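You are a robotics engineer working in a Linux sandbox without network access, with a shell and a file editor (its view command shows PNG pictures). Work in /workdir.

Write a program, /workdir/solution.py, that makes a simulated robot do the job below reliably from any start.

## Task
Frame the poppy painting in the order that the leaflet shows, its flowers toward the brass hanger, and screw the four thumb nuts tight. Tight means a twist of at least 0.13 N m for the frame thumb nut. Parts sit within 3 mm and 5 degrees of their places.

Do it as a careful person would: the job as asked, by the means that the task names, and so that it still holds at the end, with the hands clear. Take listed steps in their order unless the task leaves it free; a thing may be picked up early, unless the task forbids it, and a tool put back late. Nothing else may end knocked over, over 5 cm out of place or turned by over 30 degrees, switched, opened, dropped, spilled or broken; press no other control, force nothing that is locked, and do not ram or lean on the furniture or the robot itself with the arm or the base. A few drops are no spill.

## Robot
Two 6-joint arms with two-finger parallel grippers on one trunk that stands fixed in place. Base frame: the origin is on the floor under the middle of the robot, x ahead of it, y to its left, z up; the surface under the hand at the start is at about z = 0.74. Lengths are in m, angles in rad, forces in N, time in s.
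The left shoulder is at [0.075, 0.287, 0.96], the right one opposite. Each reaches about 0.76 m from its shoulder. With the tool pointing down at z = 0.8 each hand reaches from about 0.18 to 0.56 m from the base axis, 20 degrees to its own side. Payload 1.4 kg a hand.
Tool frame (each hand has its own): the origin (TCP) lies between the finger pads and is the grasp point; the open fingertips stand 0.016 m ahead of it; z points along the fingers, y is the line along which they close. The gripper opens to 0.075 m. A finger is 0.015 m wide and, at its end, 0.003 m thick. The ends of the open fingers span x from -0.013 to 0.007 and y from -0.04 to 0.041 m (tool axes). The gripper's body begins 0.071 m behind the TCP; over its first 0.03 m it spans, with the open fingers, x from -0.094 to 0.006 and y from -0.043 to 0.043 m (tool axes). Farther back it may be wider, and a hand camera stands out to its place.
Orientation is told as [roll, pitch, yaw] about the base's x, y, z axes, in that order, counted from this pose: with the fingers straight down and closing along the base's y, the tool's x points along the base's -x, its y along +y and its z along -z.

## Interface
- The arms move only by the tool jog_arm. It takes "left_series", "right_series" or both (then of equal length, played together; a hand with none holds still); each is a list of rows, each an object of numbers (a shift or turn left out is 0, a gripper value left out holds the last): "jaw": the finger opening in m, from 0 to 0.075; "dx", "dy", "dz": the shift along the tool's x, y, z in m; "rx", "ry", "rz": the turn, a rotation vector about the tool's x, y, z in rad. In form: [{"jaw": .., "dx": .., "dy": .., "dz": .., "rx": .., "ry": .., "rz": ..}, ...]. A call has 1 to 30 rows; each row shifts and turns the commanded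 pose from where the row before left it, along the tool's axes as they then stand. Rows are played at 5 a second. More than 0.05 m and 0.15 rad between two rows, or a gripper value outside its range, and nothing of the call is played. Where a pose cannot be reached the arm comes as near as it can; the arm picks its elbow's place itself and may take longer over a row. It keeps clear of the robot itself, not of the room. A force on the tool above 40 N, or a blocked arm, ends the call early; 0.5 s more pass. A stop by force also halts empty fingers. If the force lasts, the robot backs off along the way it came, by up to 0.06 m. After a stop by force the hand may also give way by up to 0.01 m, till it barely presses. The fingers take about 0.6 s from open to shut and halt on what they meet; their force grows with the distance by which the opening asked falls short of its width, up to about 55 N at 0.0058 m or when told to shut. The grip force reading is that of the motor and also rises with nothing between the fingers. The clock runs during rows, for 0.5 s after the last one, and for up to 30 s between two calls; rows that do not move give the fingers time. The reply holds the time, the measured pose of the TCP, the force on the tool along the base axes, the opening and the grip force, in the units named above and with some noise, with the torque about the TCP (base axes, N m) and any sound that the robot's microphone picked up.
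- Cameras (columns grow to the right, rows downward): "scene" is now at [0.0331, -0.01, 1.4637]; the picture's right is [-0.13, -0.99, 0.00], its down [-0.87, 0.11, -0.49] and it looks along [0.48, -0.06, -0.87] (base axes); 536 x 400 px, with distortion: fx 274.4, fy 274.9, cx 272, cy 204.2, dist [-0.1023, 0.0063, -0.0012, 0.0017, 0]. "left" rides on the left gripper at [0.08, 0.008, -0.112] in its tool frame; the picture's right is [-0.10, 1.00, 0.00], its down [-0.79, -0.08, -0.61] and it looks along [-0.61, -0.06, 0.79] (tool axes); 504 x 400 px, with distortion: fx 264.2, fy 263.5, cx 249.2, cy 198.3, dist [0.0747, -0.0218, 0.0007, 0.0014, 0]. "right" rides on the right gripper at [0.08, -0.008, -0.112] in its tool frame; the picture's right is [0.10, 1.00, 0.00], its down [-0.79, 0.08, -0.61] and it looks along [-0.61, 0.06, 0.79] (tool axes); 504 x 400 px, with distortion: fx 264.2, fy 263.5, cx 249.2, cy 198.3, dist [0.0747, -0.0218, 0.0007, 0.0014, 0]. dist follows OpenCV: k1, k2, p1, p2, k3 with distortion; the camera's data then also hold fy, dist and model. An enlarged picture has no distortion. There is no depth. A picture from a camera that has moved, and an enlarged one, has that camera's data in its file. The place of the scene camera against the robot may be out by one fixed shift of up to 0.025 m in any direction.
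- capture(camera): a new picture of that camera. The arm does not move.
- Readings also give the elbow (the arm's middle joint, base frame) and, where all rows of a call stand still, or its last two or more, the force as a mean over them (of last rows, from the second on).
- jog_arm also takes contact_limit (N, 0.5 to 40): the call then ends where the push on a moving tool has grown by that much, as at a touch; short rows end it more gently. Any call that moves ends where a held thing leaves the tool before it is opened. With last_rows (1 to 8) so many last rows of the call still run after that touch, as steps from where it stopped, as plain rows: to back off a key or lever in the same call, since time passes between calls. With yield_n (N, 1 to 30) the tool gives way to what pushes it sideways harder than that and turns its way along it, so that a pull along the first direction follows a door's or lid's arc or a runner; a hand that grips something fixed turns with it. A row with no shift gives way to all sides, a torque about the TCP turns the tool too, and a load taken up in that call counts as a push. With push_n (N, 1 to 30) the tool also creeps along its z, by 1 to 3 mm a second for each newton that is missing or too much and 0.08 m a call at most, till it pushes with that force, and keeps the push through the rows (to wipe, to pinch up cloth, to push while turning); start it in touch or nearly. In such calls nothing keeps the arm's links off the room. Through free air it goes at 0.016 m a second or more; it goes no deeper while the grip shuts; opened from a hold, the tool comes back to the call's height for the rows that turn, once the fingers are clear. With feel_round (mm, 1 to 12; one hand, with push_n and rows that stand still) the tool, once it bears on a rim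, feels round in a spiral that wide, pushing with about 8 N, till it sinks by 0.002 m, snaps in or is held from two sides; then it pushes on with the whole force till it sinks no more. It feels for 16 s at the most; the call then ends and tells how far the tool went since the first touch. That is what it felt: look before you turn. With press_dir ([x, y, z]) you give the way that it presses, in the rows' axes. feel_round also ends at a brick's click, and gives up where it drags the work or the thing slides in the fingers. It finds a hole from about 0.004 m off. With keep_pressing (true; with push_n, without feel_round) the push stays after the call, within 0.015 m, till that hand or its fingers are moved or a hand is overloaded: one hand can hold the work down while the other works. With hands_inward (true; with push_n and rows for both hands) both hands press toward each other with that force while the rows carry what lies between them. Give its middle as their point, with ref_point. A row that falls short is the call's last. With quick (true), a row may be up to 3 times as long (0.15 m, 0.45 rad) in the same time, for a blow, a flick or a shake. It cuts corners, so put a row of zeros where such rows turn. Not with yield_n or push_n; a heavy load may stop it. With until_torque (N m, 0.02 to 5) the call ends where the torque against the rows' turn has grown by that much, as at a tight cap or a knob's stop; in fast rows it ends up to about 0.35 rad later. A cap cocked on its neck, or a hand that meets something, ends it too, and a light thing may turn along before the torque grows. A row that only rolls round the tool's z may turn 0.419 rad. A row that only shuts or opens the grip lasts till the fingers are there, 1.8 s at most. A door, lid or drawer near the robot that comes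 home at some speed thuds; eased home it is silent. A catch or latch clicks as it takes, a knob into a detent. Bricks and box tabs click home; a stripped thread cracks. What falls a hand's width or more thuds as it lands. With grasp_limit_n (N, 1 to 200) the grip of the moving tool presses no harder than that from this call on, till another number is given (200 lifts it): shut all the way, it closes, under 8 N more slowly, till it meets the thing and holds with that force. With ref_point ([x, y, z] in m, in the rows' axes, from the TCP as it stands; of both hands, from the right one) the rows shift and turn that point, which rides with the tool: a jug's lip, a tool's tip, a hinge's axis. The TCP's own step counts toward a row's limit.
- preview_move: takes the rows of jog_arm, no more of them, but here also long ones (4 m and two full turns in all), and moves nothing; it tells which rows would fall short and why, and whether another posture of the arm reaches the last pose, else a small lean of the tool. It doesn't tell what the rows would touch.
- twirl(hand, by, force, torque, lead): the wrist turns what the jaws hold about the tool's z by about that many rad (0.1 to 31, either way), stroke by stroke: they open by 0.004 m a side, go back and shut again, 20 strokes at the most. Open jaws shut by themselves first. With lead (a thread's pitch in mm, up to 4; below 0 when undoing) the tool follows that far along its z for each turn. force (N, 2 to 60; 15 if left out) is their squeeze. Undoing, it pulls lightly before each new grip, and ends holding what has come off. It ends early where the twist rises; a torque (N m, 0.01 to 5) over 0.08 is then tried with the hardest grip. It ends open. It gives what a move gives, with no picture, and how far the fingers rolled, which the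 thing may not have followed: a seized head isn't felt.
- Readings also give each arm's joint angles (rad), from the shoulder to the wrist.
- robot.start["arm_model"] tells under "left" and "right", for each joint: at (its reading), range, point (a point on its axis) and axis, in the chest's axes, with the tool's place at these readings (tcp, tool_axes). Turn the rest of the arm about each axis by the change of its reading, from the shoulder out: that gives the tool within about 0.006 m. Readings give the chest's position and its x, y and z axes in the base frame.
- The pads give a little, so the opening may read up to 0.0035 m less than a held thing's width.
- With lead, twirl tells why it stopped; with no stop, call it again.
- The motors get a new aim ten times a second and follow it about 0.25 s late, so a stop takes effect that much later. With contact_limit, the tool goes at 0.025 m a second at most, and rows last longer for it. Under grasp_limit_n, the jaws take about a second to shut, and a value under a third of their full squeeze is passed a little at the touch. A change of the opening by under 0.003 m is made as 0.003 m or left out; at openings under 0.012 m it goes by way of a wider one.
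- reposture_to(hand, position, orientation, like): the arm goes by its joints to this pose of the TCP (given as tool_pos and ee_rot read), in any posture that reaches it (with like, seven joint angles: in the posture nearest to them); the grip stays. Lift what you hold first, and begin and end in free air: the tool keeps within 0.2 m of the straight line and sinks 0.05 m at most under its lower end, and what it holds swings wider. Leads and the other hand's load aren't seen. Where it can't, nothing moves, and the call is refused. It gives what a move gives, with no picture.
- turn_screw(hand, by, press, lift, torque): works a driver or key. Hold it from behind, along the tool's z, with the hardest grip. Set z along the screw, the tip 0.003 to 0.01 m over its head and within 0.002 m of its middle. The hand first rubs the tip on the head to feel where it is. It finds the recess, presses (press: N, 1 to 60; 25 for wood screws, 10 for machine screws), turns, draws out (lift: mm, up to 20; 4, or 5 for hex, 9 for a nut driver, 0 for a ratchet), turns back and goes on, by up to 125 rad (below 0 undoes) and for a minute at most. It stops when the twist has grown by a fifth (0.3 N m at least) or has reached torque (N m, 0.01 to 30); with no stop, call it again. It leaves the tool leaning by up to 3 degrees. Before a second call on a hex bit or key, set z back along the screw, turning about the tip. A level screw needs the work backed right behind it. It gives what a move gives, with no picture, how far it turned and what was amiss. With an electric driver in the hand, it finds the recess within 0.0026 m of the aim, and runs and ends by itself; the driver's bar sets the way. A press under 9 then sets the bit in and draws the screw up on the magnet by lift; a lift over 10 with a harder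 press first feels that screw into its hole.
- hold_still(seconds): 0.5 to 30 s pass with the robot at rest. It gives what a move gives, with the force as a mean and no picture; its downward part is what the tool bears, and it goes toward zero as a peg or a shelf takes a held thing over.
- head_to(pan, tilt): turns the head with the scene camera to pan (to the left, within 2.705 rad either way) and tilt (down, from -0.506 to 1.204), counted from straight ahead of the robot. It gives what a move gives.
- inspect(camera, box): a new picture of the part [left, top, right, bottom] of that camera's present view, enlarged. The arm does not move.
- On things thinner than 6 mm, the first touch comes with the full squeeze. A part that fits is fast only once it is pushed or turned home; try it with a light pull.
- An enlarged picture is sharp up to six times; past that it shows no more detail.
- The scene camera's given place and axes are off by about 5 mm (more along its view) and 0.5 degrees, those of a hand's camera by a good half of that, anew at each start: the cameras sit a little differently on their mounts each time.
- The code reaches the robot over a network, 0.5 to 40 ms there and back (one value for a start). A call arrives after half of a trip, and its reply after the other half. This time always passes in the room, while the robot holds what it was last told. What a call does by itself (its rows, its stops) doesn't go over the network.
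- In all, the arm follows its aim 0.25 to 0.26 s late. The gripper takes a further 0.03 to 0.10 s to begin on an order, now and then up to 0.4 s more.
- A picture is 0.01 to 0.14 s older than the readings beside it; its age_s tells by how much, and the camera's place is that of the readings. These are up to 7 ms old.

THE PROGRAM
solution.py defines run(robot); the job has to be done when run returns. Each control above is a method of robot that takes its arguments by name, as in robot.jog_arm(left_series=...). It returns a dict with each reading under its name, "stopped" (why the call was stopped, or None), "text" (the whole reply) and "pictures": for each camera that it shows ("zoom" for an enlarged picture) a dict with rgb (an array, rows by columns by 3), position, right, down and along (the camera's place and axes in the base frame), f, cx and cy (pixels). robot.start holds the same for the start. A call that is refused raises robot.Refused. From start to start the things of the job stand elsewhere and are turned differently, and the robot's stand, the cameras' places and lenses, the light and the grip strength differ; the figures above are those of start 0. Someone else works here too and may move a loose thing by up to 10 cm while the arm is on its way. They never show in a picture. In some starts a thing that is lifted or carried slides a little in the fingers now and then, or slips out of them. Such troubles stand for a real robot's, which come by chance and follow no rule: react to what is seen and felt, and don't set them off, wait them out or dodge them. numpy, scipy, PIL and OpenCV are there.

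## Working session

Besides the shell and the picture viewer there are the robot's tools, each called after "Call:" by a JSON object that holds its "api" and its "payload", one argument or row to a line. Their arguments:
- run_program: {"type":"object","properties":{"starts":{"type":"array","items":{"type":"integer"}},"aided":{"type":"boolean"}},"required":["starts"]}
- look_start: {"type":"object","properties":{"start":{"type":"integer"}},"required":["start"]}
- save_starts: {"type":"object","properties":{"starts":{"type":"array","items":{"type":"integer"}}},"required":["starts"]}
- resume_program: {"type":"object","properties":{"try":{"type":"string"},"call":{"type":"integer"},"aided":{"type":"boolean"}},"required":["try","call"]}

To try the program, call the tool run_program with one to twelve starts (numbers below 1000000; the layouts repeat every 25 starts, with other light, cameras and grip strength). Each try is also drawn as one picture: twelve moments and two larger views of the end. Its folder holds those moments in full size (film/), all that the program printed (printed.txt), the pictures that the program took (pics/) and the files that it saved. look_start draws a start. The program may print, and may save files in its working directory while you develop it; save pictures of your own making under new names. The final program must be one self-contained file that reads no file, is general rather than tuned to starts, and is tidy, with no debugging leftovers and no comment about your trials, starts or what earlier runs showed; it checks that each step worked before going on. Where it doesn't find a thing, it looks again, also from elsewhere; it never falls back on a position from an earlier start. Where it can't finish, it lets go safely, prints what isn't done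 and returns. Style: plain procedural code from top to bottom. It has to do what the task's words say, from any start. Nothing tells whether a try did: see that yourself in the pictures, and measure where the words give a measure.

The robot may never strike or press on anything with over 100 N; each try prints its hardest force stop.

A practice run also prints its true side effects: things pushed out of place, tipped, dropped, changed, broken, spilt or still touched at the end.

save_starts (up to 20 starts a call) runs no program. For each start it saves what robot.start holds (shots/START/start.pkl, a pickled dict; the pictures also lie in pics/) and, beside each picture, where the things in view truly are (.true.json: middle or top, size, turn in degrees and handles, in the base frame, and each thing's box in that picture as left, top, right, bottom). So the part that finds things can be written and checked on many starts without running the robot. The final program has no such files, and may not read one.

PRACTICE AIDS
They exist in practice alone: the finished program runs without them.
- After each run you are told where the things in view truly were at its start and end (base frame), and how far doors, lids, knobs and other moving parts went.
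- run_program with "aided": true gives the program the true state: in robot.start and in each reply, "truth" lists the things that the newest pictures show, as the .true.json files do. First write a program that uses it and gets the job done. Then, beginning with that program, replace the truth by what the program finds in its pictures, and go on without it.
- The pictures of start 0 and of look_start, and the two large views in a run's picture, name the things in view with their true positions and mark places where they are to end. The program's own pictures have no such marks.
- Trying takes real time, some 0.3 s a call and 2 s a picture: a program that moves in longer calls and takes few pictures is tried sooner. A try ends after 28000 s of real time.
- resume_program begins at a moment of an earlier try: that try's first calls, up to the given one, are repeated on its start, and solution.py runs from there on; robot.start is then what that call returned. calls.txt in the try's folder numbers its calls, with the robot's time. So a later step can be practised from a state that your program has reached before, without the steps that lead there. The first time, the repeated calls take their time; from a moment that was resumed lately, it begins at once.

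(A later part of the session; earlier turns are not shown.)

```bash
cd /workdir/dev && cat find.py shove.py main.py trail.py
```

```text
# ---------------------------------------------------------------- finding the parts on the table

CELL = 0.002
GRID = np.stack(np.meshgrid(np.arange(0.13, 0.9, CELL), np.arange(-0.66, 0.62, CELL), indexing='ij'), -1)


def from_above(views, z):
    """The table seen from above at a height: the log of each cell's colour over the bare table's."""
    X = np.dstack([GRID, np.full(GRID.shape[:2], z)])
    image, best = np.zeros(X.shape, np.float32), np.zeros(X.shape[:2])
    for view in views:
        uv, size = project(view, X), np.array(view['rgb'].shape[1::-1])
        merit = view['f'][0] * np.clip(np.minimum(uv, size - 1 - uv).min(-1), 0, 30)
        colour = np.log(sample(cv2.GaussianBlur(view['rgb'], (0, 0), 0.6), uv) + 4)
        both = (merit > 0) & (best > 0) & (image[..., 1] > 4.2)
        if both.any():
            colour += np.median((image - colour)[both], 0)
        image, best = np.where((merit > best)[..., None], colour, image), np.maximum(best, merit)
    x, y = GRID[..., 0] - 0.5, GRID[..., 1]
    waves = np.stack([1 + 0 * x, x, y, x * x, x * y, y * y], -1)
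    middle = (np.abs(x) < 0.25) & (np.abs(y) < 0.42)
    table = np.median(image[middle], 0)
    for limit in (0.25, 0.16, 0.12):
        change = image - table
        bare = (np.abs(change.mean(-1)) < limit) & (np.ptp(change, axis=-1) < limit) & (np.abs(y) < 0.55) & (x < 0.35)
        table = waves @ np.linalg.lstsq(waves[bare][::7], image[bare][::7], rcond=None)[0]
    return (image - table).astype(np.float32)


def evidence(image):
    """How much each cell looks like each material, from 0 to 1."""
    r, g, b = np.moveaxis(image, -1, 0)
    green = g - r - cv2.medianBlur(g - r, 5)
    return {'red': ramp(r - g, 0.55, 0.85), 'yellow': ramp(g - b, 0.45, 0.8), 'blue': ramp(b - r, 0.8, 1.2),
            'white': ramp(b, -0.05, 0.15) * ramp(b - r, 0.05, 0.14),
            'walnut': ramp(-g, 0.45, 0.75) * ramp(r - g, 0.05, 0.2) * ramp(g - r, -0.8, -0.6),
            'green': ramp(green, 0.02, 0.1) * ramp(g - r, 0.02, 0.1)}


def cells_in(T, cells=GRID):
    """The sizes of the x and the y of cells, in a part's axes."""
    return np.moveaxis(np.abs((cells - T[:2, 3]) @ T[:2, :2]), -1, 0)


def pattern(kind, yaw):
    """Weights that sum a part's material where it should be, less where it should not."""
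    half = int((0.03 if kind == 'nut' else 0.135) / CELL)
    x, y = cells_in(pose(R=rz(yaw)), (np.stack(np.mgrid[-half:half + 1, -half:half + 1], -1)) * CELL)
    large = kind in ('frame', 'back')
    depth = np.minimum((FRAME_X if large else SHEET_X) - x, (FRAME_Y if large else SHEET_Y) - y)
    width = {'frame': 0.028, 'back': WALL_W, 'pane': 0.003, 'painting': 0.02}.get(kind) or BORDER.get(kind, [1])[0]
    if kind == 'nut':
        depth = NUT_R - np.hypot(x, y)
    on = (depth > -0.001) & (depth < width)
    outside, inside = (depth < -0.004) & (depth > -0.012), (depth > width + 0.004) & (depth < width + 0.018)
    if kind == 'back':
        gaps = (x < GAP_X) | (y < GAP_Y)
        on, inside = on & ~gaps, (depth > 0) & ((x < GAP_X - 0.005) | (y < GAP_Y - 0.005)) & (depth < width)
    if kind == 'painting':
        on, inside = depth > 0, inside & False
    return (on / on.sum() - 0.7 * outside / outside.sum() - 0.7 * inside / max(inside.sum(), 1)).astype(np.float32)


def covered(T, half_x, half_y):
    x, y = cells_in(T)
    return (x < half_x) & (y < half_y)


MATERIAL = {'frame': 'walnut', 'back': 'walnut', 'red': 'red', 'gilt': 'yellow', 'cream': 'white', 'painting': 'white',
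            'pane': 'green', 'nut': 'yellow'}


def spot(kind, maps, z, allowed=True):
    """The pose at which a part's pattern fits best, and how well, from 0 to 1."""
    best = (0.0, pose())
    for yaw in [0.0] if kind == 'nut' else np.radians(np.arange(0, 180, 2 if kind == 'pane' else 4)):
        score = cv2.filter2D(maps[MATERIAL[kind]], -1, pattern(kind, yaw), borderType=cv2.BORDER_CONSTANT) * allowed
        k = np.unravel_index(score.argmax(), score.shape)
        if score[k] > best[0]:
            best = (score[k], flat(*GRID[k], z, yaw))
    return best


def upright(kind, T, maps, image):
    """The pose turned so that its y points to the hanger or the flowers, and how clearly that shows."""
    if kind == 'back':
        tabs = [maps['yellow'][covered(T @ pose([0, s * (FRAME_Y + 0.014), 0]), 0.014, 0.014)].mean() for s in (1, -1)]
        lead = (tabs[0] - tabs[1]) / 0.15
        if kind in W.parts:
            lead += 0.6 * np.sign(W.parts[kind]['T'][:3, 0] @ T[:3, 0])
    else:
        inside = covered(T, SHEET_X - 0.008, SHEET_Y - 0.008)
        r, g, b = (image[inside] - np.median(image[inside], 0)).T
        y = (GRID[inside] - T[:2, 3]) @ T[:2, 1]
        lead = np.subtract(*[np.average(y, weights=w + 1e-6) for w in (ramp(r - g, 0.2, 0.5), ramp(g - (r + b) / 2, 0.03, 0.1) * (g > r))]) / 0.008
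    return T @ flat(0, 0, 0, np.pi * (lead < 0)), abs(lead)


def footprint(name, margin):
    low, high = corners_of(name)[[0, -1]]
    return covered(W.parts[name]['T'] @ pose((low + high) / 2), *(high - low)[:2] / 2 + margin)


def find_room(maps, free):
    """What the arms keep clear of: the side wall, the leaflet and other people's things."""
    widest = max(apply(W.parts[n]['T'], corners_of(n))[:, 1].max() for n in W.parts)
    room = W.room[:2]
    if not room:
        paper = cv2.morphologyEx(((maps['white'] > 0.5) & free).astype(np.uint8), cv2.MORPH_CLOSE, np.ones((9, 9)))
        paper = cv2.morphologyEx(paper, cv2.MORPH_OPEN, np.ones((7, 45)))
        foot = np.where(paper * (GRID[..., 0] > 0.5) * (np.abs(GRID[..., 1]) < 0.42), GRID[..., 0], 0.9).min(0)
        x, y = foot.min(), GRID[0, foot < foot.min() + 0.04, 1]
        room = [box(pose(), -0.3, 1, max(0.43, widest + 0.02), 1, 0.7, 1.5),
                box(pose([x - 0.003, 0, TABLE], ry(0.45)), 0, 0.1, y.min() - 0.01, y.max() + 0.01, 0, 0.3)]
    free &= (GRID[..., 0] < room[1]['T'][0, 3]) | (GRID[..., 1] < room[1]['blocks'][0, 1])
    bright = cv2.dilate(((maps['red'] + maps['blue'] > 0.5) & free).astype(np.uint8), np.ones((3, 3)))
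    count, labels = cv2.connectedComponents(bright)
    for k in range(1, count):
        middle, size, angle = cv2.minAreaRect(GRID[labels == k].astype(np.float32))
        if min(size) > 0.018:
            a, b = np.array(size) / 2 + 0.02 * np.eye(2)[np.argmax(size)]
            room.append(box(flat(*middle, TABLE, np.radians(angle)), -a, a, -b, b, 0, 0.022))
    return room


def views_of(name, views):
    """The enlarged views that show most of a part."""
    X = apply(W.parts[name]['T'], corners_of(name))
    shown = np.array([in_view(view, project(view, X), 4).mean() for view in views])
    return [views[k] for k in np.argsort(-shown)[:1 if shown.max() == 1 else 3] if shown[k] > 0] or views


def level_scene(views):
    """Correct the scene camera's height and tilt until the parts, by their apparent sizes, lie on the table."""
    middle, rows, heights = np.array([0.45, 0.0, TABLE]), list(np.diag([0.1, 0.25, 0.25])), [0.0] * 3
    for name in ['back'] + LAYERS:
        thing = W.parts[name]
        motion, share, _, _ = align(views_of(name, views), [thing], scenery([name]), thing['T'][:3, 3],
                                    [0.02, 0.02, 0.02, 1e-5, 1e-5, 0.04], (10, 6, 3, 2))
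        place = (motion @ thing['T'])[:3, 3]
        rows.append(share * np.r_[1, place[:2] - middle[:2]])
        heights.append(share * (place[2] - thing['T'][2, 3]))
    up, slope_x, slope_y = np.linalg.lstsq(np.array(rows), heights, rcond=None)[0]
    trail('level', np.array(heights[3:]) * 1000, np.array([up, slope_x, slope_y]) * 1000)
    before, after = W.scene['T'], inv(about(middle, turn([slope_y, -slope_x, 0]), up * UP)) @ W.scene['T']
    for thing in scenery():
        uv = project(dict(W.scene, T=before), thing['T'][:3, 3])
        thing['T'] = pose(on_level(dict(W.scene, T=after), uv, thing['T'][2, 3]), thing['T'][:3, :3])
    for view in views + [W.scene]:
        view['T'] = after
    W.scene_fix = W.scene_fix @ inv(before) @ after


def on_back(name):
    return {name, 'back'} <= set(W.parts) and norm((place_of(name) - place_of('back'))[:2]) < 0.06


def find_parts(views):
    """Place the back and the layers that wait on the table. Returns the names of those that did not show."""
    image, missing = from_above([W.scene] + views, TABLE + REST_H + 0.003), []
    maps, free = evidence(image), GRID[..., 0] < 0.78
    names = [n for n in ('frame', 'back', 'red', 'gilt', 'cream', 'painting', 'pane') if n not in W.laid + held()
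             and not (n != 'back' and on_back(n))]
    for name in names:
        framed = name == 'back' and 'frame' not in names + held()
        score, T = spot('frame' if framed else name, maps, TABLE + REST_H * (name in THICK), free)
        if name in ('back', 'painting'):
            T, lead = upright(name, T, maps, image)
            score *= lead > 0.5
        trail('spot', name, T[:2, 3] * 1000, np.degrees(yaw_of(T)), score=score)
        if score > (0.2 if name == 'pane' else 0.45):
            W.parts.setdefault(name, part(name, T))['T'] = T
            free &= ~footprint(name, 0.03)
        else:
            missing.append(name)
    if not (missing or 'pane rest' in W.parts):
        level_scene(views)
        level_scene(views)
    for name in names:
        if name not in missing:
            refit(name, views_of(name, views), [0.004, 0.004, 0, 0, 0, 0.03])
        if name in THICK and not missing:
            W.parts.setdefault(name + ' rest', part('rest', shifted(W.parts[name]['T'], -REST_H * UP)))
    return missing


def find_nuts(views):
    """Place the loose nuts, and what else stands about. Returns the names of the nuts that did not show."""
    for name in [n for n in W.parts if W.parts[n]['kind'] == 'nut' and n not in held()]:
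        del W.parts[name]
    maps = evidence(from_above([W.scene] + views, TABLE + 0.009))
    free = ~np.any([footprint(n, 0.008) for n in W.parts if W.parts[n]['kind'] != 'rest'], 0)
    W.room = find_room(maps, free)
    names = [f'nut {k}' for k in range(4) if f'nut {k}' not in W.laid + held()]
    for name in names:
        score, T = spot('nut', maps, TABLE, free)
        trail('spot nut', T[:2, 3] * 1000, score=score)
        if score > 0.4:
            W.parts[name] = part('nut', T)
            free &= ~footprint(name, 0.008)
            refit(name, views_of(name, views), [0.003, 0.003, 0, 0, 0, 0], (5, 3, 2))
    return [name for name in names if name not in W.parts]


def survey():
    """Find everything in the scene camera's pictures. If something does not show, look from elsewhere."""
    for aside, pan, tilt in ((0, -0.1, 1.04), (0.12, -0.3, 1.15), (-0.35, 0.1, 0.95), (0, -0.1, 1.04)):
        for hand in SIDE:
            park(hand, aside)
        W.robot.head_to(pan=pan, tilt=tilt)
        W.scene = view_of(W.robot.capture(camera='scene')['pictures']['scene'])
        W.scene['T'] = W.scene['T'] @ W.scene_fix
        views = [enlarge('scene', [x, y, TABLE + 0.01] + SQUARE * [0.18, 0.19, 0])
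                 for x in (0.34, 0.66) for y in (0.29, -0.08, -0.45)]
        missing = find_parts(views) or find_nuts(views)
        trail('SURVEY', missing, views=[W.scene], things=(scenery(), []))
        if not missing:
            return
    raise Setback('cannot find the ' + ', the '.join(missing))


# ---------------------------------------------------------------- sliding the back to where the hands can work

SLIDE_STEP = np.array([0.0125, 0.0125, np.pi / 24])


def route(ending, judge):
    """The cheapest way to slide the back between the other things, as poses.

    ending gives a cost for stopping at each of many poses, and judge a further one for the best place at each turn.
    """
    B = W.parts['back']['T']
    axes = [np.arange(-16, 9), np.arange(-20, 21), np.arange(-24, 24)]
    x, y, yaw = np.moveaxis(np.stack(np.meshgrid(*axes, indexing='ij'), -1) * SLIDE_STEP + [*B[:2, 3], yaw_of(B)], -1, 0)
    poses = pose(np.stack([x, y, TABLE + 0 * x], -1), spin(2, yaw))
    free = np.min([distance(np.dstack([GRID, np.full(GRID.shape[:2], TABLE + z)]), obstacles(['back']) + [STAND])
                   for z in (0.005, 0.0155)], 0).astype(np.float32)
    foot = np.vstack([lattice((0.5, 1 / 16), (0.5, 1 / 12)) * [2 * FRAME_X, 2 * FRAME_Y],
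                      [[s * 0.012, FRAME_Y + 0.024] for s in (1, -1)]])
    room = np.zeros(x.shape)
    for k in range(x.shape[2]):
        cells = (poses[:, :, k, None, :2, 3] + foot @ poses[0, 0, k, :2, :2].T - GRID[0, 0]) / CELL
        room[:, :, k] = sample(free, cells[..., ::-1]).min(-1)
    nearest = np.minimum(*[reach_to(hand, poses[..., :3, 3]) for hand in SIDE])
    toll = 1 + 4 * (np.maximum(0.018 - room, 0) / 0.012) ** 3 + (np.maximum(nearest - 0.59, 0) / 0.015) ** 2
    index, links = np.arange(x.size).reshape(x.shape), []
    for move in itertools.product((-1, 0, 1), repeat=3):
        a, b = index[1:-1, 1:-1].ravel(), np.roll(index, move, (0, 1, 2))[1:-1, 1:-1].ravel()
        links.append([norm(move * SLIDE_STEP * [1, 1, 0.08]) * (toll.flat[a] + toll.flat[b]) / 2, a, b])
    weights, a, b = map(np.concatenate, zip(*links))
    cost, before = dijkstra(sparse.csr_matrix((weights, (a, b)), (x.size,) * 2), True, index[16, 20, 24], True)
    cost = cost.reshape(x.shape) + ending(poses) + 0.03 * toll
    ends = [index[..., k].flat[cost[..., k].argmin()] for k in range(0, x.shape[2], 2)]
    path = [min(ends, key=lambda end: cost.flat[end] + judge(poses.reshape(-1, 4, 4)[end]))]
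    while before[path[-1]] >= 0:
        path.append(before[path[-1]])
    path = np.column_stack([x.flat[path[::-1]], y.flat[path[::-1]], np.unwrap(yaw.flat[path[::-1]])])
    path[1:-1] = (path[:-2] + 2 * path[1:-1] + path[2:]) / 4
    return np.array([flat(px, py, TABLE, angle) for px, py, angle in path])


def longest_slide(path):
    """The hand and the grip that can follow a path farthest, and the number of its poses."""
    framed = 'frame' in W.laid
    grips = border_grips('frame' if framed else 'back')
    G = np.array([shifted(grip.T, WALL_H * framed * UP) for grip in grips])
    costs, best = np.array([grip.cost for grip in grips]), (-1, None, None, 0, 0)
    for hand in SIDE:
        poses = path @ G[:, None]
        score = ease(hand, [(poses, grips[0].width + 0.01, obstacles(['back'])), (shifted(poses, 0.04 * UP), 0, None)])
        score = np.minimum.accumulate(score, 1)
        merit = np.where(score > 0.1, np.arange(len(path)) + 2 * score - 2 * costs[:, None] + 0.5 * (hand == W.last), -1)
        k, last = np.unravel_index(merit.argmax(), merit.shape)
        if merit[k, last] > best[0]:
            best = (merit[k, last], hand, G[k], grips[k].width, last + 1)
    return best[1:]


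def slide_back(ending, judge):
    """Slide the back, empty or framed, in as many grips as it takes, to where the cost of ending is low."""
    for _ in range(5):
        path = route(ending, judge)
        hand, G, width, count = longest_slide(path)
        trail('SLIDE', hand, count, len(path), path[-1][:2, 3] * 1000, np.degrees(yaw_of(path[-1])))
        if count < 2:
            return
        grip_border(hand, 'back', G, width, 40)
        through(hand, [T for A, B in zip(path, path[1:count]) for T in steps(A @ G, B @ G, 0.012)])
        set_jaw(hand, width + 0.01, 3)
        W.arms[hand].load = None
        W.parts['back']['T'] = flat(*place_of('back')[:2], TABLE, yaw_of(W.parts['back']['T']))
        rise(hand, 0.05)
        first_sight(hand, 'back')
        true_pose('back')
        if count == len(path):
            return


# ---------------------------------------------------------------- the job

LOOKOUTS = np.array([(0.40, 0.2, 0, 0.2, 0), (0.42, 0.08, -0.9, 0.55, 0), (0.34, 0.12, 0.2, 0.1, -0.9),
                     (0.48, 0.2, 0.1, 0.6, 0.6)])


def calibrate(hand):
    """Learn where an arm truly is from four looks at the table."""
    arm, s, looks = W.arms[hand], SIDE[hand], []
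    use(hand)
    for x, y, heading, lean, roll in LOOKOUTS + [0, 0, 0, 0.1, 0] * np.array(W.setbacks % 3):
        travel(hand, pose([x, s * y, 0.9], tool_axes(s * heading, lean, s * roll)), OPEN)
        set_jaw(hand, OPEN, 1)
        looks.append((capture(hand), arm.q.copy(), arm.slack))
    find_fingertips(hand, [look[0] for look in looks])
    blind = finger_mask(dict(arm.whole, T=arm.camera), np.eye(4), arm.jaw)
    for view, arm.q, arm.slack in looks:
        arm.fix = np.eye(4)
        locate(hand, [dict(view, blind=blind)], wide=0.09 if arm.notes else 0.16, study=True)
    trail('MODEL', hand, len(arm.notes), np.degrees(arm.model[:6]), arm.model[6:] * 1000)
    if len(arm.notes) < 2:
        raise Setback(f'the {hand} camera does not find the parts')


def back_off(hand):
    """Open an empty hand a little and take it up, away from whatever it touches."""
    arm = W.arms[hand]
    if arm.load and arm.load[0] == 'back':
        arm.load = None
    if not arm.load and tool(hand)[2, 3] < 0.84:
        set_jaw(hand, min(max(arm.jaw + 0.012, PINCH_JAW), OPEN), 3)
        line(hand, intended(hand) @ pose([0, 0, -0.025]), 0.005)
    if tool(hand)[2, 3] < 0.84:
        rise(hand, 0.85 - tool(hand)[2, 3])


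def insist(step, *arguments):
    """Carry out a step. After a setback, look at the table anew and try again."""
    for attempt in range(5):
        try:
            if attempt:
                for hand in SIDE:
                    back_off(hand)
            if attempt and step is not survey:
                survey()
            return step(*arguments)
        except (Setback, W.robot.Refused) as trouble:
            print('Setback:', trouble)
            trail('SETBACK', trouble)
            mark(f'setback{W.setbacks}')
            W.setbacks += 1
    raise Setback('five tries in a row have failed')


def give_up(hand):
    """Put what a hand holds back where it was taken, and clear the hand."""
    arm = W.arms[hand]
    try:
        back_off(hand)
        if arm.load:
            travel(hand, shifted(arm.taken, 0.04 * UP))
            line(hand, arm.taken, 0.005)
            arm.load = None
            back_off(hand)
        park(hand)
    except (Setback, W.robot.Refused) as trouble:
        print('Setback:', trouble)


def work():
    for name in LAYERS:
        if name not in W.laid:
            insist(stack, name)
    while len(W.tight) < 4:
        insist(fasten, 'right')
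    for hand in SIDE:
        park(hand)


def run(robot):
    robot = Spy(robot)
    vars(W).update(robot=robot, arms={hand: new_arm(robot.start, hand) for hand in SIDE}, parts={}, room=[],
                   scene_fix=np.eye(4), last='right', laid=[], turned={}, tight=[], setbacks=0)
    try:
        insist(survey)
        for hand in SIDE:
            insist(calibrate, hand)
        mark('ready')
        insist(place_back)
        mark('placed')
        work()
        print('The painting is framed and the four nuts are tight.')
    except Setback as trouble:
        for hand in SIDE:
            give_up(hand)
        print(f'Stopped: {trouble}. Not laid:', ', '.join(n for n in LAYERS if n not in W.laid) or 'nothing',
              f'- nuts not tight: {4 - len(W.tight)}.')
    trail('END', W.laid, W.tight, W.setbacks)

import pickle, time
_T=dict(n=0,t0=time.time(),log=open('trail.txt','w'))
np.set_printoptions(precision=2,suppress=True,linewidth=220)
def _draw(view,things,others):
    im=np.clip(view['rgb'],0,255).astype(np.uint8)[:,:,::-1].copy()
    if view['blind'] is not None:
        cs,_=cv2.findContours((view['blind']>0).astype(np.uint8),cv2.RETR_LIST,cv2.CHAIN_APPROX_NONE); cv2.drawContours(im,cs,-1,(255,128,0),1)
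    if things:
        X,n,step=outline(view,things,others)
        if len(X):
            f,st,us=find_edges(view,X,n,step,3)
            for uv,a,b,c in zip(project(view,X),f,st,us):
                if c: cv2.circle(im,tuple(np.round(uv*16).astype(int).tolist()),14,(0,255,0) if b>0.2 and abs(a)<0.9*max(1,view['f'][0]/900) else (0,0,255),-1,cv2.LINE_AA,4)
    return im
def trail(tag,*a,views=None,things=None,**k):
    s=f"[{_T.get('calls',0)} {_T.get('clock',0):.0f}s {time.time()-_T['t0']:.0f}r] {tag} "+' '.join(str(x) for x in a)+' '+' '.join(f'{n}={round(float(v),4) if isinstance(v,(float,np.floating)) else v}' for n,v in k.items())
    if views is not None:
        _T['n']+=1; s+=f" pic={_T['n']}"
        ims=[_draw(v,*(things or ([],[]))) for v in views]; H=max(i.shape[0] for i in ims)
        if not _T.get('lean'): pickle.dump((tag,a,[dict(v,rgb=cv2.imencode('.jpg',np.clip(v['rgb'],0,255).astype(np.uint8),[cv2.IMWRITE_JPEG_QUALITY,98,cv2.IMWRITE_JPEG_SAMPLING_FACTOR,cv2.IMWRITE_JPEG_SAMPLING_FACTOR_444])[1],blind=None if v['blind'] is None else np.packbits(v['blind']>0)) for v in views],things,{h:(tool(h),m.jaw) for h,m in W.arms.items()}),open(f"v{_T['n']:03d}.pkl",'wb'))
        cv2.imwrite(f"v{_T['n']:03d}.jpg",np.hstack([cv2.copyMakeBorder(i,0,H-i.shape[0],0,0,0) for i in ims]))
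    _T['log'].write(s+'\n'); _T['log'].flush()
class Spy:
    def __init__(s,r): s._r=r; s.start=r.start; s.Refused=r.Refused
    def __getattr__(s,n):
        f=getattr(s._r,n)
        def call(**k):
            r=f(**k); _T['calls']=_T.get('calls',0)+1; _T['clock']=r.get('clock',_T.get('clock',0)); _T['last']=r if 'right_moment' in r else _T.get('last')
            if n in('capture','inspect'):
                for c,p in r.get('pictures',{}).items(): p['src']=(_T['calls'],k.get('camera'),n)
            if r.get('truth') is not None: _T['truth']=r['truth']
            if 'sound' in r['text'] or 'heard' in r['text']: trail('SOUND',[l for l in r['text'].split('\n') if 'sound' in l or 'heard' in l])
            return r
        return call
_view_of=view_of
def view_of(p): return dict(_view_of(p),src=p.get('src'))
_KIND={'frame back':'back','poppy painting':'painting','red window mount':'red','cream window mount':'cream','gilt slip':'gilt','acrylic pane':'pane','walnut frame':'frame','frame thumb nut':'nut'}
def _truth():
    if W.robot.start.get('truth') is None: return [],None
    tr=W.robot.inspect(camera='scene',box=[0,0,536,400]).get('truth') or []
    b=[t for t in tr if t['name']=='frame back']
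    return tr,(flat(*b[0]['centre'][:2],0.74,np.radians(b[0]['yaw']))@pose([0,-0.012,0]) if b else None)
def true_pose(name):
    tr,B=_truth()
    for t in tr:
        if _KIND.get(t['name'])==name:
            trail('TRUE',name,t['centre'],'yaw',t['yaw'],'tilt',t['tilt'],t['foot_top_z'],'in back',None if B is None else (apply(inv(B),t['centre'])*1000).round(1),'back',None if B is None else ((B[:2,3]*1000).round(),np.degrees(yaw_of(B)).round().item()))
def true_nut(near,k):
    tr,B=_truth(); nuts=[t for t in tr if t['name']=='frame thumb nut']
    if nuts and B is not None:
        S=apply(B,SQUARE[k]*[STUD_X,STUD_Y,0]); t=min(nuts,key=lambda t:norm(np.array(t['centre'][:2])-S[:2]))
        trail('TRUE nut',t['centre'],'yaw',t['yaw'],'tilt',t['tilt'],t['foot_top_z'],'back',(B[:2,3]*1000).round(),np.degrees(yaw_of(B)).round())

def mark(tag):
    d={k:v for k,v in vars(W).items() if k!='robot'}
    pickle.dump((d,_T.get('calls',0)),open(f"mark_{tag}.pkl",'wb')); trail('MARK',tag,'call',_T.get('calls',0))
def unmark(robot,run,tag):
    import glob
    d,_T['calls']=pickle.load(open(sorted(glob.glob(f'/workdir/runs/{run}*'))[0]+f'/mark_{tag}.pkl','rb')); vars(W).update(d); W.robot=Spy(robot)
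    if run<'035':
        for t in list(W.parts.values())+W.room:
            for b in list(t['blocks'])+t['filling']: b[6:]=np.where(b[6:]==10,11,b[6:])
            for b in t['rods']: b[5]=11 if b[5]==10 else b[5]
        for a in W.arms.values(): a.adrift=False
        if 'pane' in W.laid:
            dull = {PAINT['red']: 'glazed red', PAINT['cream']: 'glazed cream', PAINT['table']: 'glazed cream'}
            back=W.parts['back']; back['filling'] = [np.r_[b[:6], [PAINT[dull.get(paint, 'unsure')] for paint in b[6:]]] for b in back['filling']]
    if run<'036': W.room=W.room[1:]
    return W.robot
```

```bash
cd /workdir/dev && cat lay.py
```

```text
# ---------------------------------------------------------------- the layers

PINCHED = ('painting', 'pane')


def pickings(name):
    """For each hand, the grips that can pick a layer up where it lies, each with its ease and its angles."""
    T, things = W.parts[name]['T'], obstacles(LAYERS[:LAYERS.index(name) + 1])
    grips, picks = (pinch_grips(name), pinch_picks) if name in PINCHED else (border_grips(name), border_picks)
    return {hand: [(grip, *pick) for grip, *pick in zip(grips, *picks(hand, grips, T, things)) if pick[0] > 0]
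            for hand in SIDE}


def choose(name, picks, B):
    """The easiest way to lay a layer into the back, if that stands at B. None if there is no way."""
    ways = []
    things = obstacles(LAYERS[:LAYERS.index(name) + 1] + ['back']) + [dict(W.parts['back'], T=B)]
    for hand, flip in itertools.product([hand for hand in picks if picks[hand]], (0, np.pi)[:1 + (name != 'painting')]):
        grips, seat = [pick[0] for pick in picks[hand]], flat(0, 0, SEAT[name], flip)
        if name in PINCHED:
            places = pinch_places(hand, grips, B @ seat, things)
        else:
            places = border_picks(hand, grips, B @ flat(0, 0, WALL_H + 0.002, flip), things)
        for (grip, a, *pick), b, *place in zip(picks[hand], *places):
            awkward = grip.cost + (0.2 * (sum(pick) + place[0]) + 30 * place[2] - 0.45 if name in PINCHED else 0)
            if b > 0:
                ways.append(SimpleNamespace(hand=hand, grip=grip, seat=seat, pick=pick, place=place,
                                            score=min(a, b) - awkward + 0.03 * (hand == W.last)))
    return max(ways, key=lambda way: way.score, default=None)


def place_back():
    """If the hands cannot easily lay everything into the back where it stands, turn it and bring it nearer."""
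    picks = {name: pickings(name) for name in LAYERS}

    def hardship(B, names=PINCHED):
        ways = [choose(name, picks[name], B) for name in names]
        return 1 - min(way.score if way else -2 for way in ways)

    def ending(poses):
        return 6 * np.maximum(np.maximum(*[reach_to(hand, poses[..., :3, 3]) for hand in SIDE]) - 0.56, 0)

    trail('WAYS', [round(float(hardship(W.parts['back']['T'], [name])), 2) for name in LAYERS])
    if hardship(W.parts['back']['T'], LAYERS) > 0.55:
        slide_back(ending, lambda B: 3 * hardship(B))


def measure_load(hand, name, view=None):
    """See how a held part sits in the fingers: a pinched sheet by the scene camera, others by the hand's own."""
    carry_loads()
    pivot = inv(W.arms[hand].load[1])[:3, 3]
    if name in PINCHED:
        near = on_back(name)
        view = enlarge('scene', np.vstack([apply(W.parts[n]['T'], corners_of(n)) for n in [name] + ['back'] * int(near)]), 0.08)
        if near:
            motion = align([view], [W.parts['back']], scenery(['back']), place_of('back'),
                           [0.003, 0.003, 1e-5, 1e-5, 1e-5, 0.01], (8, 5, 3, 2))[0]
            view['T'] = inv(motion) @ view['T']
        seen = refit(name, [view], [0.003, 0.003, 0.0003, 0.01, 0.01, 0.04], (14, 8, 5, 3, 2), pivot)
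    else:
        seen = refit(name, [view or capture(hand)], [0.002, 0.002, 0.002, 0.03, 0.03, 0.02], (10, 6, 4, 3, 2), pivot)
    hold(hand, name)
    return seen


def take_by_border(hand, name, way):
    grip_border(hand, name, way.grip.T, way.grip.width, 200 if name == 'frame' else 15)
    rise(hand, 0.045, 0.008)
    measure_load(hand, name)


def pinch_path(grip, dips, jaws, tilts, count=11):
    """Poses in a sheet's axes, and openings, with the lower finger under the sheet's edge; each goes from .. to."""
    rows = np.column_stack([np.linspace(*span, count) for span in (dips, jaws, tilts)])
    return np.array([under_edge(grip, *row) for row in rows]), rows[:, 1]


def take_by_pinch(hand, name, way):
    """Reach under a sheet's edge, nip it lightly, tip it up until it lies flat between the fingers and lift it."""
    arm, grip, (dip, tilt) = W.arms[hand], way.grip, way.pick

    def at(back, height=0.0):
        return shifted(W.parts[name]['T'] @ scoop(grip, dip, back), height * UP)

    use(hand)
    travel(hand, at(0.018, 0.04), PINCH_JAW)
    first_sight(hand, name)
    line(hand, at(0.022, 0.008), 0.008)
    take_up_miss(hand, 0.7)
    sight(hand, name)
    line(hand, at(0.016), 0.003)
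    line(hand, at(0), 0.004)
    sight(hand, name)
    trail('scooped', miss_of(hand, at(0)) * 1000)
    T, nip = W.parts[name]['T'], OVERLAP * np.tan(dip) + THICK[name]
    through(hand, steps(intended(hand), T @ under_edge(grip, dip, nip), 0.0015), [PINCH_JAW, nip + 0.003], grasp_limit_n=5)
    set_jaw(hand, 0.0, 6)
    arm.taken = tool(hand)
    trail('nipped', arm.jaw, nip)
    poses = T @ pinch_path(grip, (dip, tilt), (nip, THICK[name]), (0.0, tilt))[0]
    if through(hand, poses):
        line(hand, poses[-1], 0.005)
    set_jaw(hand, 0.0, 4, grasp_limit_n=30)
    trail('closed', arm.jaw)
    if arm.jaw < 0.0005:
        raise Setback(f'the fingers missed the {name}')
    arm.load = (name, inv(grip.T))
    rise(hand, 0.035, 0.01)
    measure_load(hand, name)
    trail('load', gap(np.eye(4), grip.T @ arm.load[1]) * 1000)


def holding_at(hand, T):
    """The tool's pose that puts the held part at a pose in the back's axes."""
    return W.parts['back']['T'] @ T @ inv(W.arms[hand].load[1])


def come_over(hand, name, T, point, back, near):
    """Bring the held part to a pose in the back's axes, until the cameras show a point of it near its goal."""
    arm = W.arms[hand]

    def near_enough():
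        miss = miss_of(hand, holding_at(hand, T), apply(arm.load[1], point))
        trail('over', name, miss * 1000)
        return norm(miss[:3] * [1, 1, 0.4]) + 0.06 * abs(miss[5]) < near

    travel(hand, shifted(holding_at(hand, T), (STUD_H + 0.025 - apply(T, point)[2]) * UP))
    measure_load(hand, name, first_sight(hand, 'back'))
    settle(hand, lambda: holding_at(hand, T), W.parts['back']['T'][:3, :3] @ back, near_enough,
           lambda: measure_load(hand, name, sight(hand, 'back')), 6)


def lay_in(hand, name, way):
    """Dip one corner of a sheet into the pocket, slide it to the side wall, push its edge to the far wall and let go."""
    arm, side = W.arms[hand], way.grip.side
    edge = edge_frame(side)
    tilt = way.place[0] if name in PINCHED else 0.008 / half_length(side)
    sign = -1 if (inv(edge) @ way.grip.T)[1, 0] > 0 else 1
    roll, low = sign * 0.005 / half_length(side + 1), max(SEAT[name] - 0.002, WALL_H - 0.008)
    corner = apply(edge, [2 * half_length(side), -sign * half_length(side + 1), 0])
    axes = (way.seat @ edge)[:3, :3] * [1, -sign, 1]

    def sheet(ahead, aside, height, tilt=tilt, roll=0.0):
        return shifted(way.seat @ tipped(side, tilt, roll), axes @ [ahead, aside, height - SEAT[name]])

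    come_over(hand, name, sheet(-0.004, -0.003, WALL_H + 0.004, roll=roll), corner, axes @ [0, -0.002, 0.022], 0.002)
    mark(name + '_over')
    marks = [sheet(-0.004, -0.003, low, roll=roll), sheet(-0.004, 0.004, low, roll=roll), sheet(-0.003, 0.003, low),
             sheet(0.005, 0.002, low)]
    marks.append(sheet(0.005, 0.002, SEAT[name] - 0.0005) if name in PINCHED else sheet(0.005, 0.002, SEAT[name] + 0.003, 0))
    marks = [intended(hand)] + [holding_at(hand, T) for T in marks]
    through(hand, [T for A, B in zip(marks, marks[1:]) for T in steps(A, B, 0.002) + [B]])
    true_pose(name)
    W.parts['back']['T'] = W.parts['back']['T'] @ pose(axes @ [0.003, 0.001, 0])
    load, arm.load = arm.load[1], None
    if name in PINCHED:
        poses, jaws = pinch_path(way.grip, (tilt, way.place[1]), (0.013, 0.02), (tilt, letting_go(name, side, way.place[2])))
        poses = W.parts['back']['T'] @ shifted(way.seat @ poses, 0.002 * axes[:, 0]) @ inv(load @ way.grip.T)
        set_jaw(hand, 0.013, 3)
        through(hand, poses[1:], jaws[1:])
        line(hand, poses[-1] @ pose([0, 0, -0.022]), 0.003)
    else:
        set_jaw(hand, way.grip.width + 0.007, 3)
    W.parts[name]['T'] = W.parts['back']['T'] @ way.seat
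    rise(hand, 0.04)


def in_back(name, points):
    return apply(inv(W.parts['back']['T']) @ W.parts[name]['T'], points)


def lay_on(hand, name, way):
    """Lower the frame over the studs."""
    holes = SQUARE * [STUD_X, STUD_Y, 0]
    for _ in range(6):
        come_over(hand, name, shifted(way.seat, (STUD_H + 0.003 - WALL_H) * UP), np.zeros(3), 0.015 * UP, 0.0009)
        mark(name + '_over')
        rise(hand, STUD_H - 0.008 - in_back(name, holes)[:, 2].mean(), 0.002)
        measure_load(hand, name, sight(hand, 'back'))
        trail('tops', in_back(name, holes)[:, 2] * 1000)
        true_pose(name)
        if in_back(name, holes)[:, 2].max() < STUD_H - 0.002:
            break
        rise(hand, 0.03, 0.006)
    else:
        raise Setback('the frame does not go over the studs')
    rise(hand, WALL_H - 0.001 - in_back(name, holes)[:, 2].mean(), 0.003)
    W.arms[hand].load = None
    set_jaw(hand, way.grip.width + 0.007, 3)
    W.parts[name]['T'] = W.parts['back']['T'] @ way.seat
    rise(hand, 0.05)


def viewpoint(hand, side):
    """A tool pose to the left or right of the line from the shoulder, from which the camera sees into the back."""
    arm, middle = W.arms[hand], place_of('back')
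    aside, lean, short, up = np.array(list(itertools.product((0.3, 0.55, 0.8, 1.05), (-0.1, 0.1, 0.3, 0.5),
                                                             (-0.03, 0, 0.03, 0.06), (0.09, 0.12)))).T
    heading = bearing(hand, middle) + side * aside
    poses = pose(middle + np.column_stack([-short * np.cos(heading), -short * np.sin(heading), up]), tool_axes(heading, lean))
    rim = apply(W.parts['back']['T'], lattice((1, 0.5), (1, 0.5), (0, 1)) * [FRAME_X, FRAME_Y, 0] + WALL_H * UP)
    blind = finger_mask(dict(arm.whole, T=arm.camera), np.eye(4), OPEN)
    uv = np.array([project(dict(arm.whole, T=T @ arm.camera), rim) for T in poses])
    shown = (in_view(arm.whole, uv, 5) & (sample(blind, uv) < 0.5)).mean(1)
    able = np.minimum(ease(hand, [(poses, OPEN, obstacles())]), 0.3)
    return poses[(3 * able + shown + 0.25 * aside - 0.3 * lean - 2 * up - short).argmax()]


def look_from_both_sides(hand, anchor, rider):
    """Two enlarged views of the back, placed by the part that is the anchor. The rider keeps its place on that part."""
    views, riding = [], inv(W.parts[anchor]['T']) @ W.parts[rider]['T']
    for T in sorted([viewpoint(hand, side) for side in (1, -1)], key=lambda T: norm(gap(tool(hand), T)[3:])):
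        travel(hand, T, OPEN)
        first_sight(hand, anchor)
        W.parts[rider]['T'] = W.parts[anchor]['T'] @ riding
        view = enlarge(hand, apply(W.parts['back']['T'], corners_of('back')))
        locate(hand, [view], [anchor])
        views.append(dict(view, T=inv(W.parts[anchor]['T']) @ tool(hand) @ W.arms[hand].camera))
    return [dict(view, T=W.parts[anchor]['T'] @ view['T']) for view in views]


def studs_show(hand):
    """Whether the studs stand out of the frame's holes. One of them may be hidden."""
    views = look_from_both_sides(hand, 'frame', 'back')
    holes = apply(W.parts['frame']['T'], SQUARE * [STUD_X, STUD_Y, 0] + FRAME_H * UP)
    scores = [max(find_pin(view, hole, STUD_R, STUD_H - FRAME_TOP, 0.003)[1] for view in views) for hole in holes]
    trail('SEAT frame', np.array(scores), views=views, things=([W.parts['frame']], scenery(['frame'])))
    true_pose('frame')
    return sorted(scores)[1] > 0.35


def examine(hand, name):
    """Find how the newest sheet lies in the back. Returns whether it is in its seat, not on one wall or two."""
    views = look_from_both_sides(hand, 'back', name)
    thing, B, step, fits = W.parts[name], W.parts['back']['T'], WALL_H - SEAT[name], []
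    lying = inv(B) @ thing['T']
    for i, j in itertools.product((0, 1, -1), repeat=2):
        share = 0.5 if i and j else 1.0
        guess = pose([0.002 * i, 0.002 * j, SEAT[name] + step * (0.75 if i and j else 0.5 * bool(i or j))],
                     turn(np.array([j / SHEET_Y, -i / SHEET_X, 0]) * step / 2 * share))
        guess = B @ guess @ flat(0, 0, 0, np.round(yaw_of(lying) / np.pi) * np.pi)
        fits.append(fit_part(dict(thing, T=guess), views, scenery([name]), [0.003, 0.003, 0.002, 0.03, 0.03, 0.03], (12, 7, 4, 2)))
    thing['T'], share, count = max(fits, key=lambda fit: fit[1] * fit[2])
    over, high = overhang(name)
    trail('SEAT', name, 'over', over.mean(1) * 1000, 'high', high.mean(1) * 1000, [round(float(f[1]), 2) for f in fits], share=share, count=count, views=views, things=([thing], scenery([name])))
    true_pose(name)
    if share < 0.35 or count < 60:
        raise Setback(f'the {name} is not in the back')
    return high.max() < max(0.5 * step, 0.0018)


def overhang(name):
    """For each side of the pocket, how far a sheet reaches over its wall and how high it lies there, at both ends."""
    ends = [apply(inv(edge_frame(side)), in_back(name, SQUARE * [SHEET_X, SHEET_Y, 0])) for side in range(4)]
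    ends = np.array([sorted(e[np.argsort(e[:, 0])[:2]].tolist(), key=lambda p: p[1]) for e in ends])
    return -ends[..., 0] - 0.001, ends[..., 2] - SEAT[name]


def nudge(name):
    """Push a sheet that lies on a wall into the pocket, through that wall's gap."""
    over, high = overhang(name)
    side = int((over.mean(1) + 0.3 * high.mean(1)).argmax())
    start = max(over[side].max(), 0) + 0.006
    poses, costs = pushes(side, 0.006 * np.sign(over[side, 1] - over[side, 0]), start)
    inward, things = edge_frame(side)[:3, 0], obstacles([name])
    stages = [(W.parts['back']['T'] @ shifted(poses, d), 0, things) for d in (0 * UP, (start + 0.003) * inward, 0.04 * UP)]
    scores = {hand: ease(hand, stages) - costs + 0.2 * (hand == W.last) for hand in SIDE}
    hand = max(scores, key=lambda hand: scores[hand].max())
    T = poses[scores[hand].argmax()]
    trail('NUDGE', name, hand, side, start, scores[hand].max())

    def at(ahead, height):
        return W.parts['back']['T'] @ shifted(T, ahead * inward + height * UP)

    use(hand)
    travel(hand, at(0, 0.04), 0.0)
    first_sight(hand, 'back')
    settle(hand, lambda: at(0, 0.012), 0.02 * UP, lambda: norm(miss_of(hand, at(0, 0.012))[:3]) < 0.002,
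           lambda: sight(hand, 'back'), 3)
    line(hand, at(0, 0), 0.004)
    line(hand, at(start + 0.003, 0), 0.002)
    line(hand, at(start - 0.005, 0), 0.003)
    rise(hand, 0.05)


def absorb(name):
    """From now on a layer counts as a part of the back. Under the pane the sheets look duller."""
    back, thing = W.parts['back'], W.parts.pop(name)
    blocks = thing['blocks'] + SEAT[name] * np.r_[UP, UP, 0, 0]
    if name == 'frame':
        turned = np.round((yaw_of(thing['T']) - yaw_of(back['T'])) / np.pi) * np.pi
        back['T'] = flat(*thing['T'][:2, 3], TABLE, yaw_of(thing['T']) - turned)
        back['blocks'] = np.vstack([back['blocks'], blocks])
    else:
        back['filling'] = back['filling'] + list(blocks)
    if name == 'pane':
        dull = {PAINT['red']: 'glazed red', PAINT['cream']: 'glazed cream', PAINT['table']: 'glazed cream'}
        back['filling'] = [np.r_[b[:6], [PAINT[dull.get(paint, 'unsure')] for paint in b[6:]]] for b in back['filling']]
    W.laid.append(name)


def stack(name):
    """Lay one layer in its place and see that it lies there."""
    if not (held() or on_back(name)):
        W.way = choose(name, pickings(name), W.parts['back']['T'])
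        if not W.way:
            raise Setback(f'no hand can bring the {name} to the back')
        trail('WAY', name, W.way.hand, W.way.score, W.way.grip.side, np.degrees(W.way.pick + W.way.place), W.way.grip.cost)
        (take_by_pinch if name in PINCHED else take_by_border)(W.way.hand, name, W.way)
    if held():
        (lay_on if name == 'frame' else lay_in)(W.way.hand, name, W.way)
    mark(name + '_laid')
    for attempt in range(7):
        if studs_show(W.last) if name == 'frame' else examine(W.last, name):
            break
        if name == 'frame' or attempt == 6:
            raise Setback(f'the {name} does not lie flat')
        nudge(name)
    absorb(name)
    mark(name)
```

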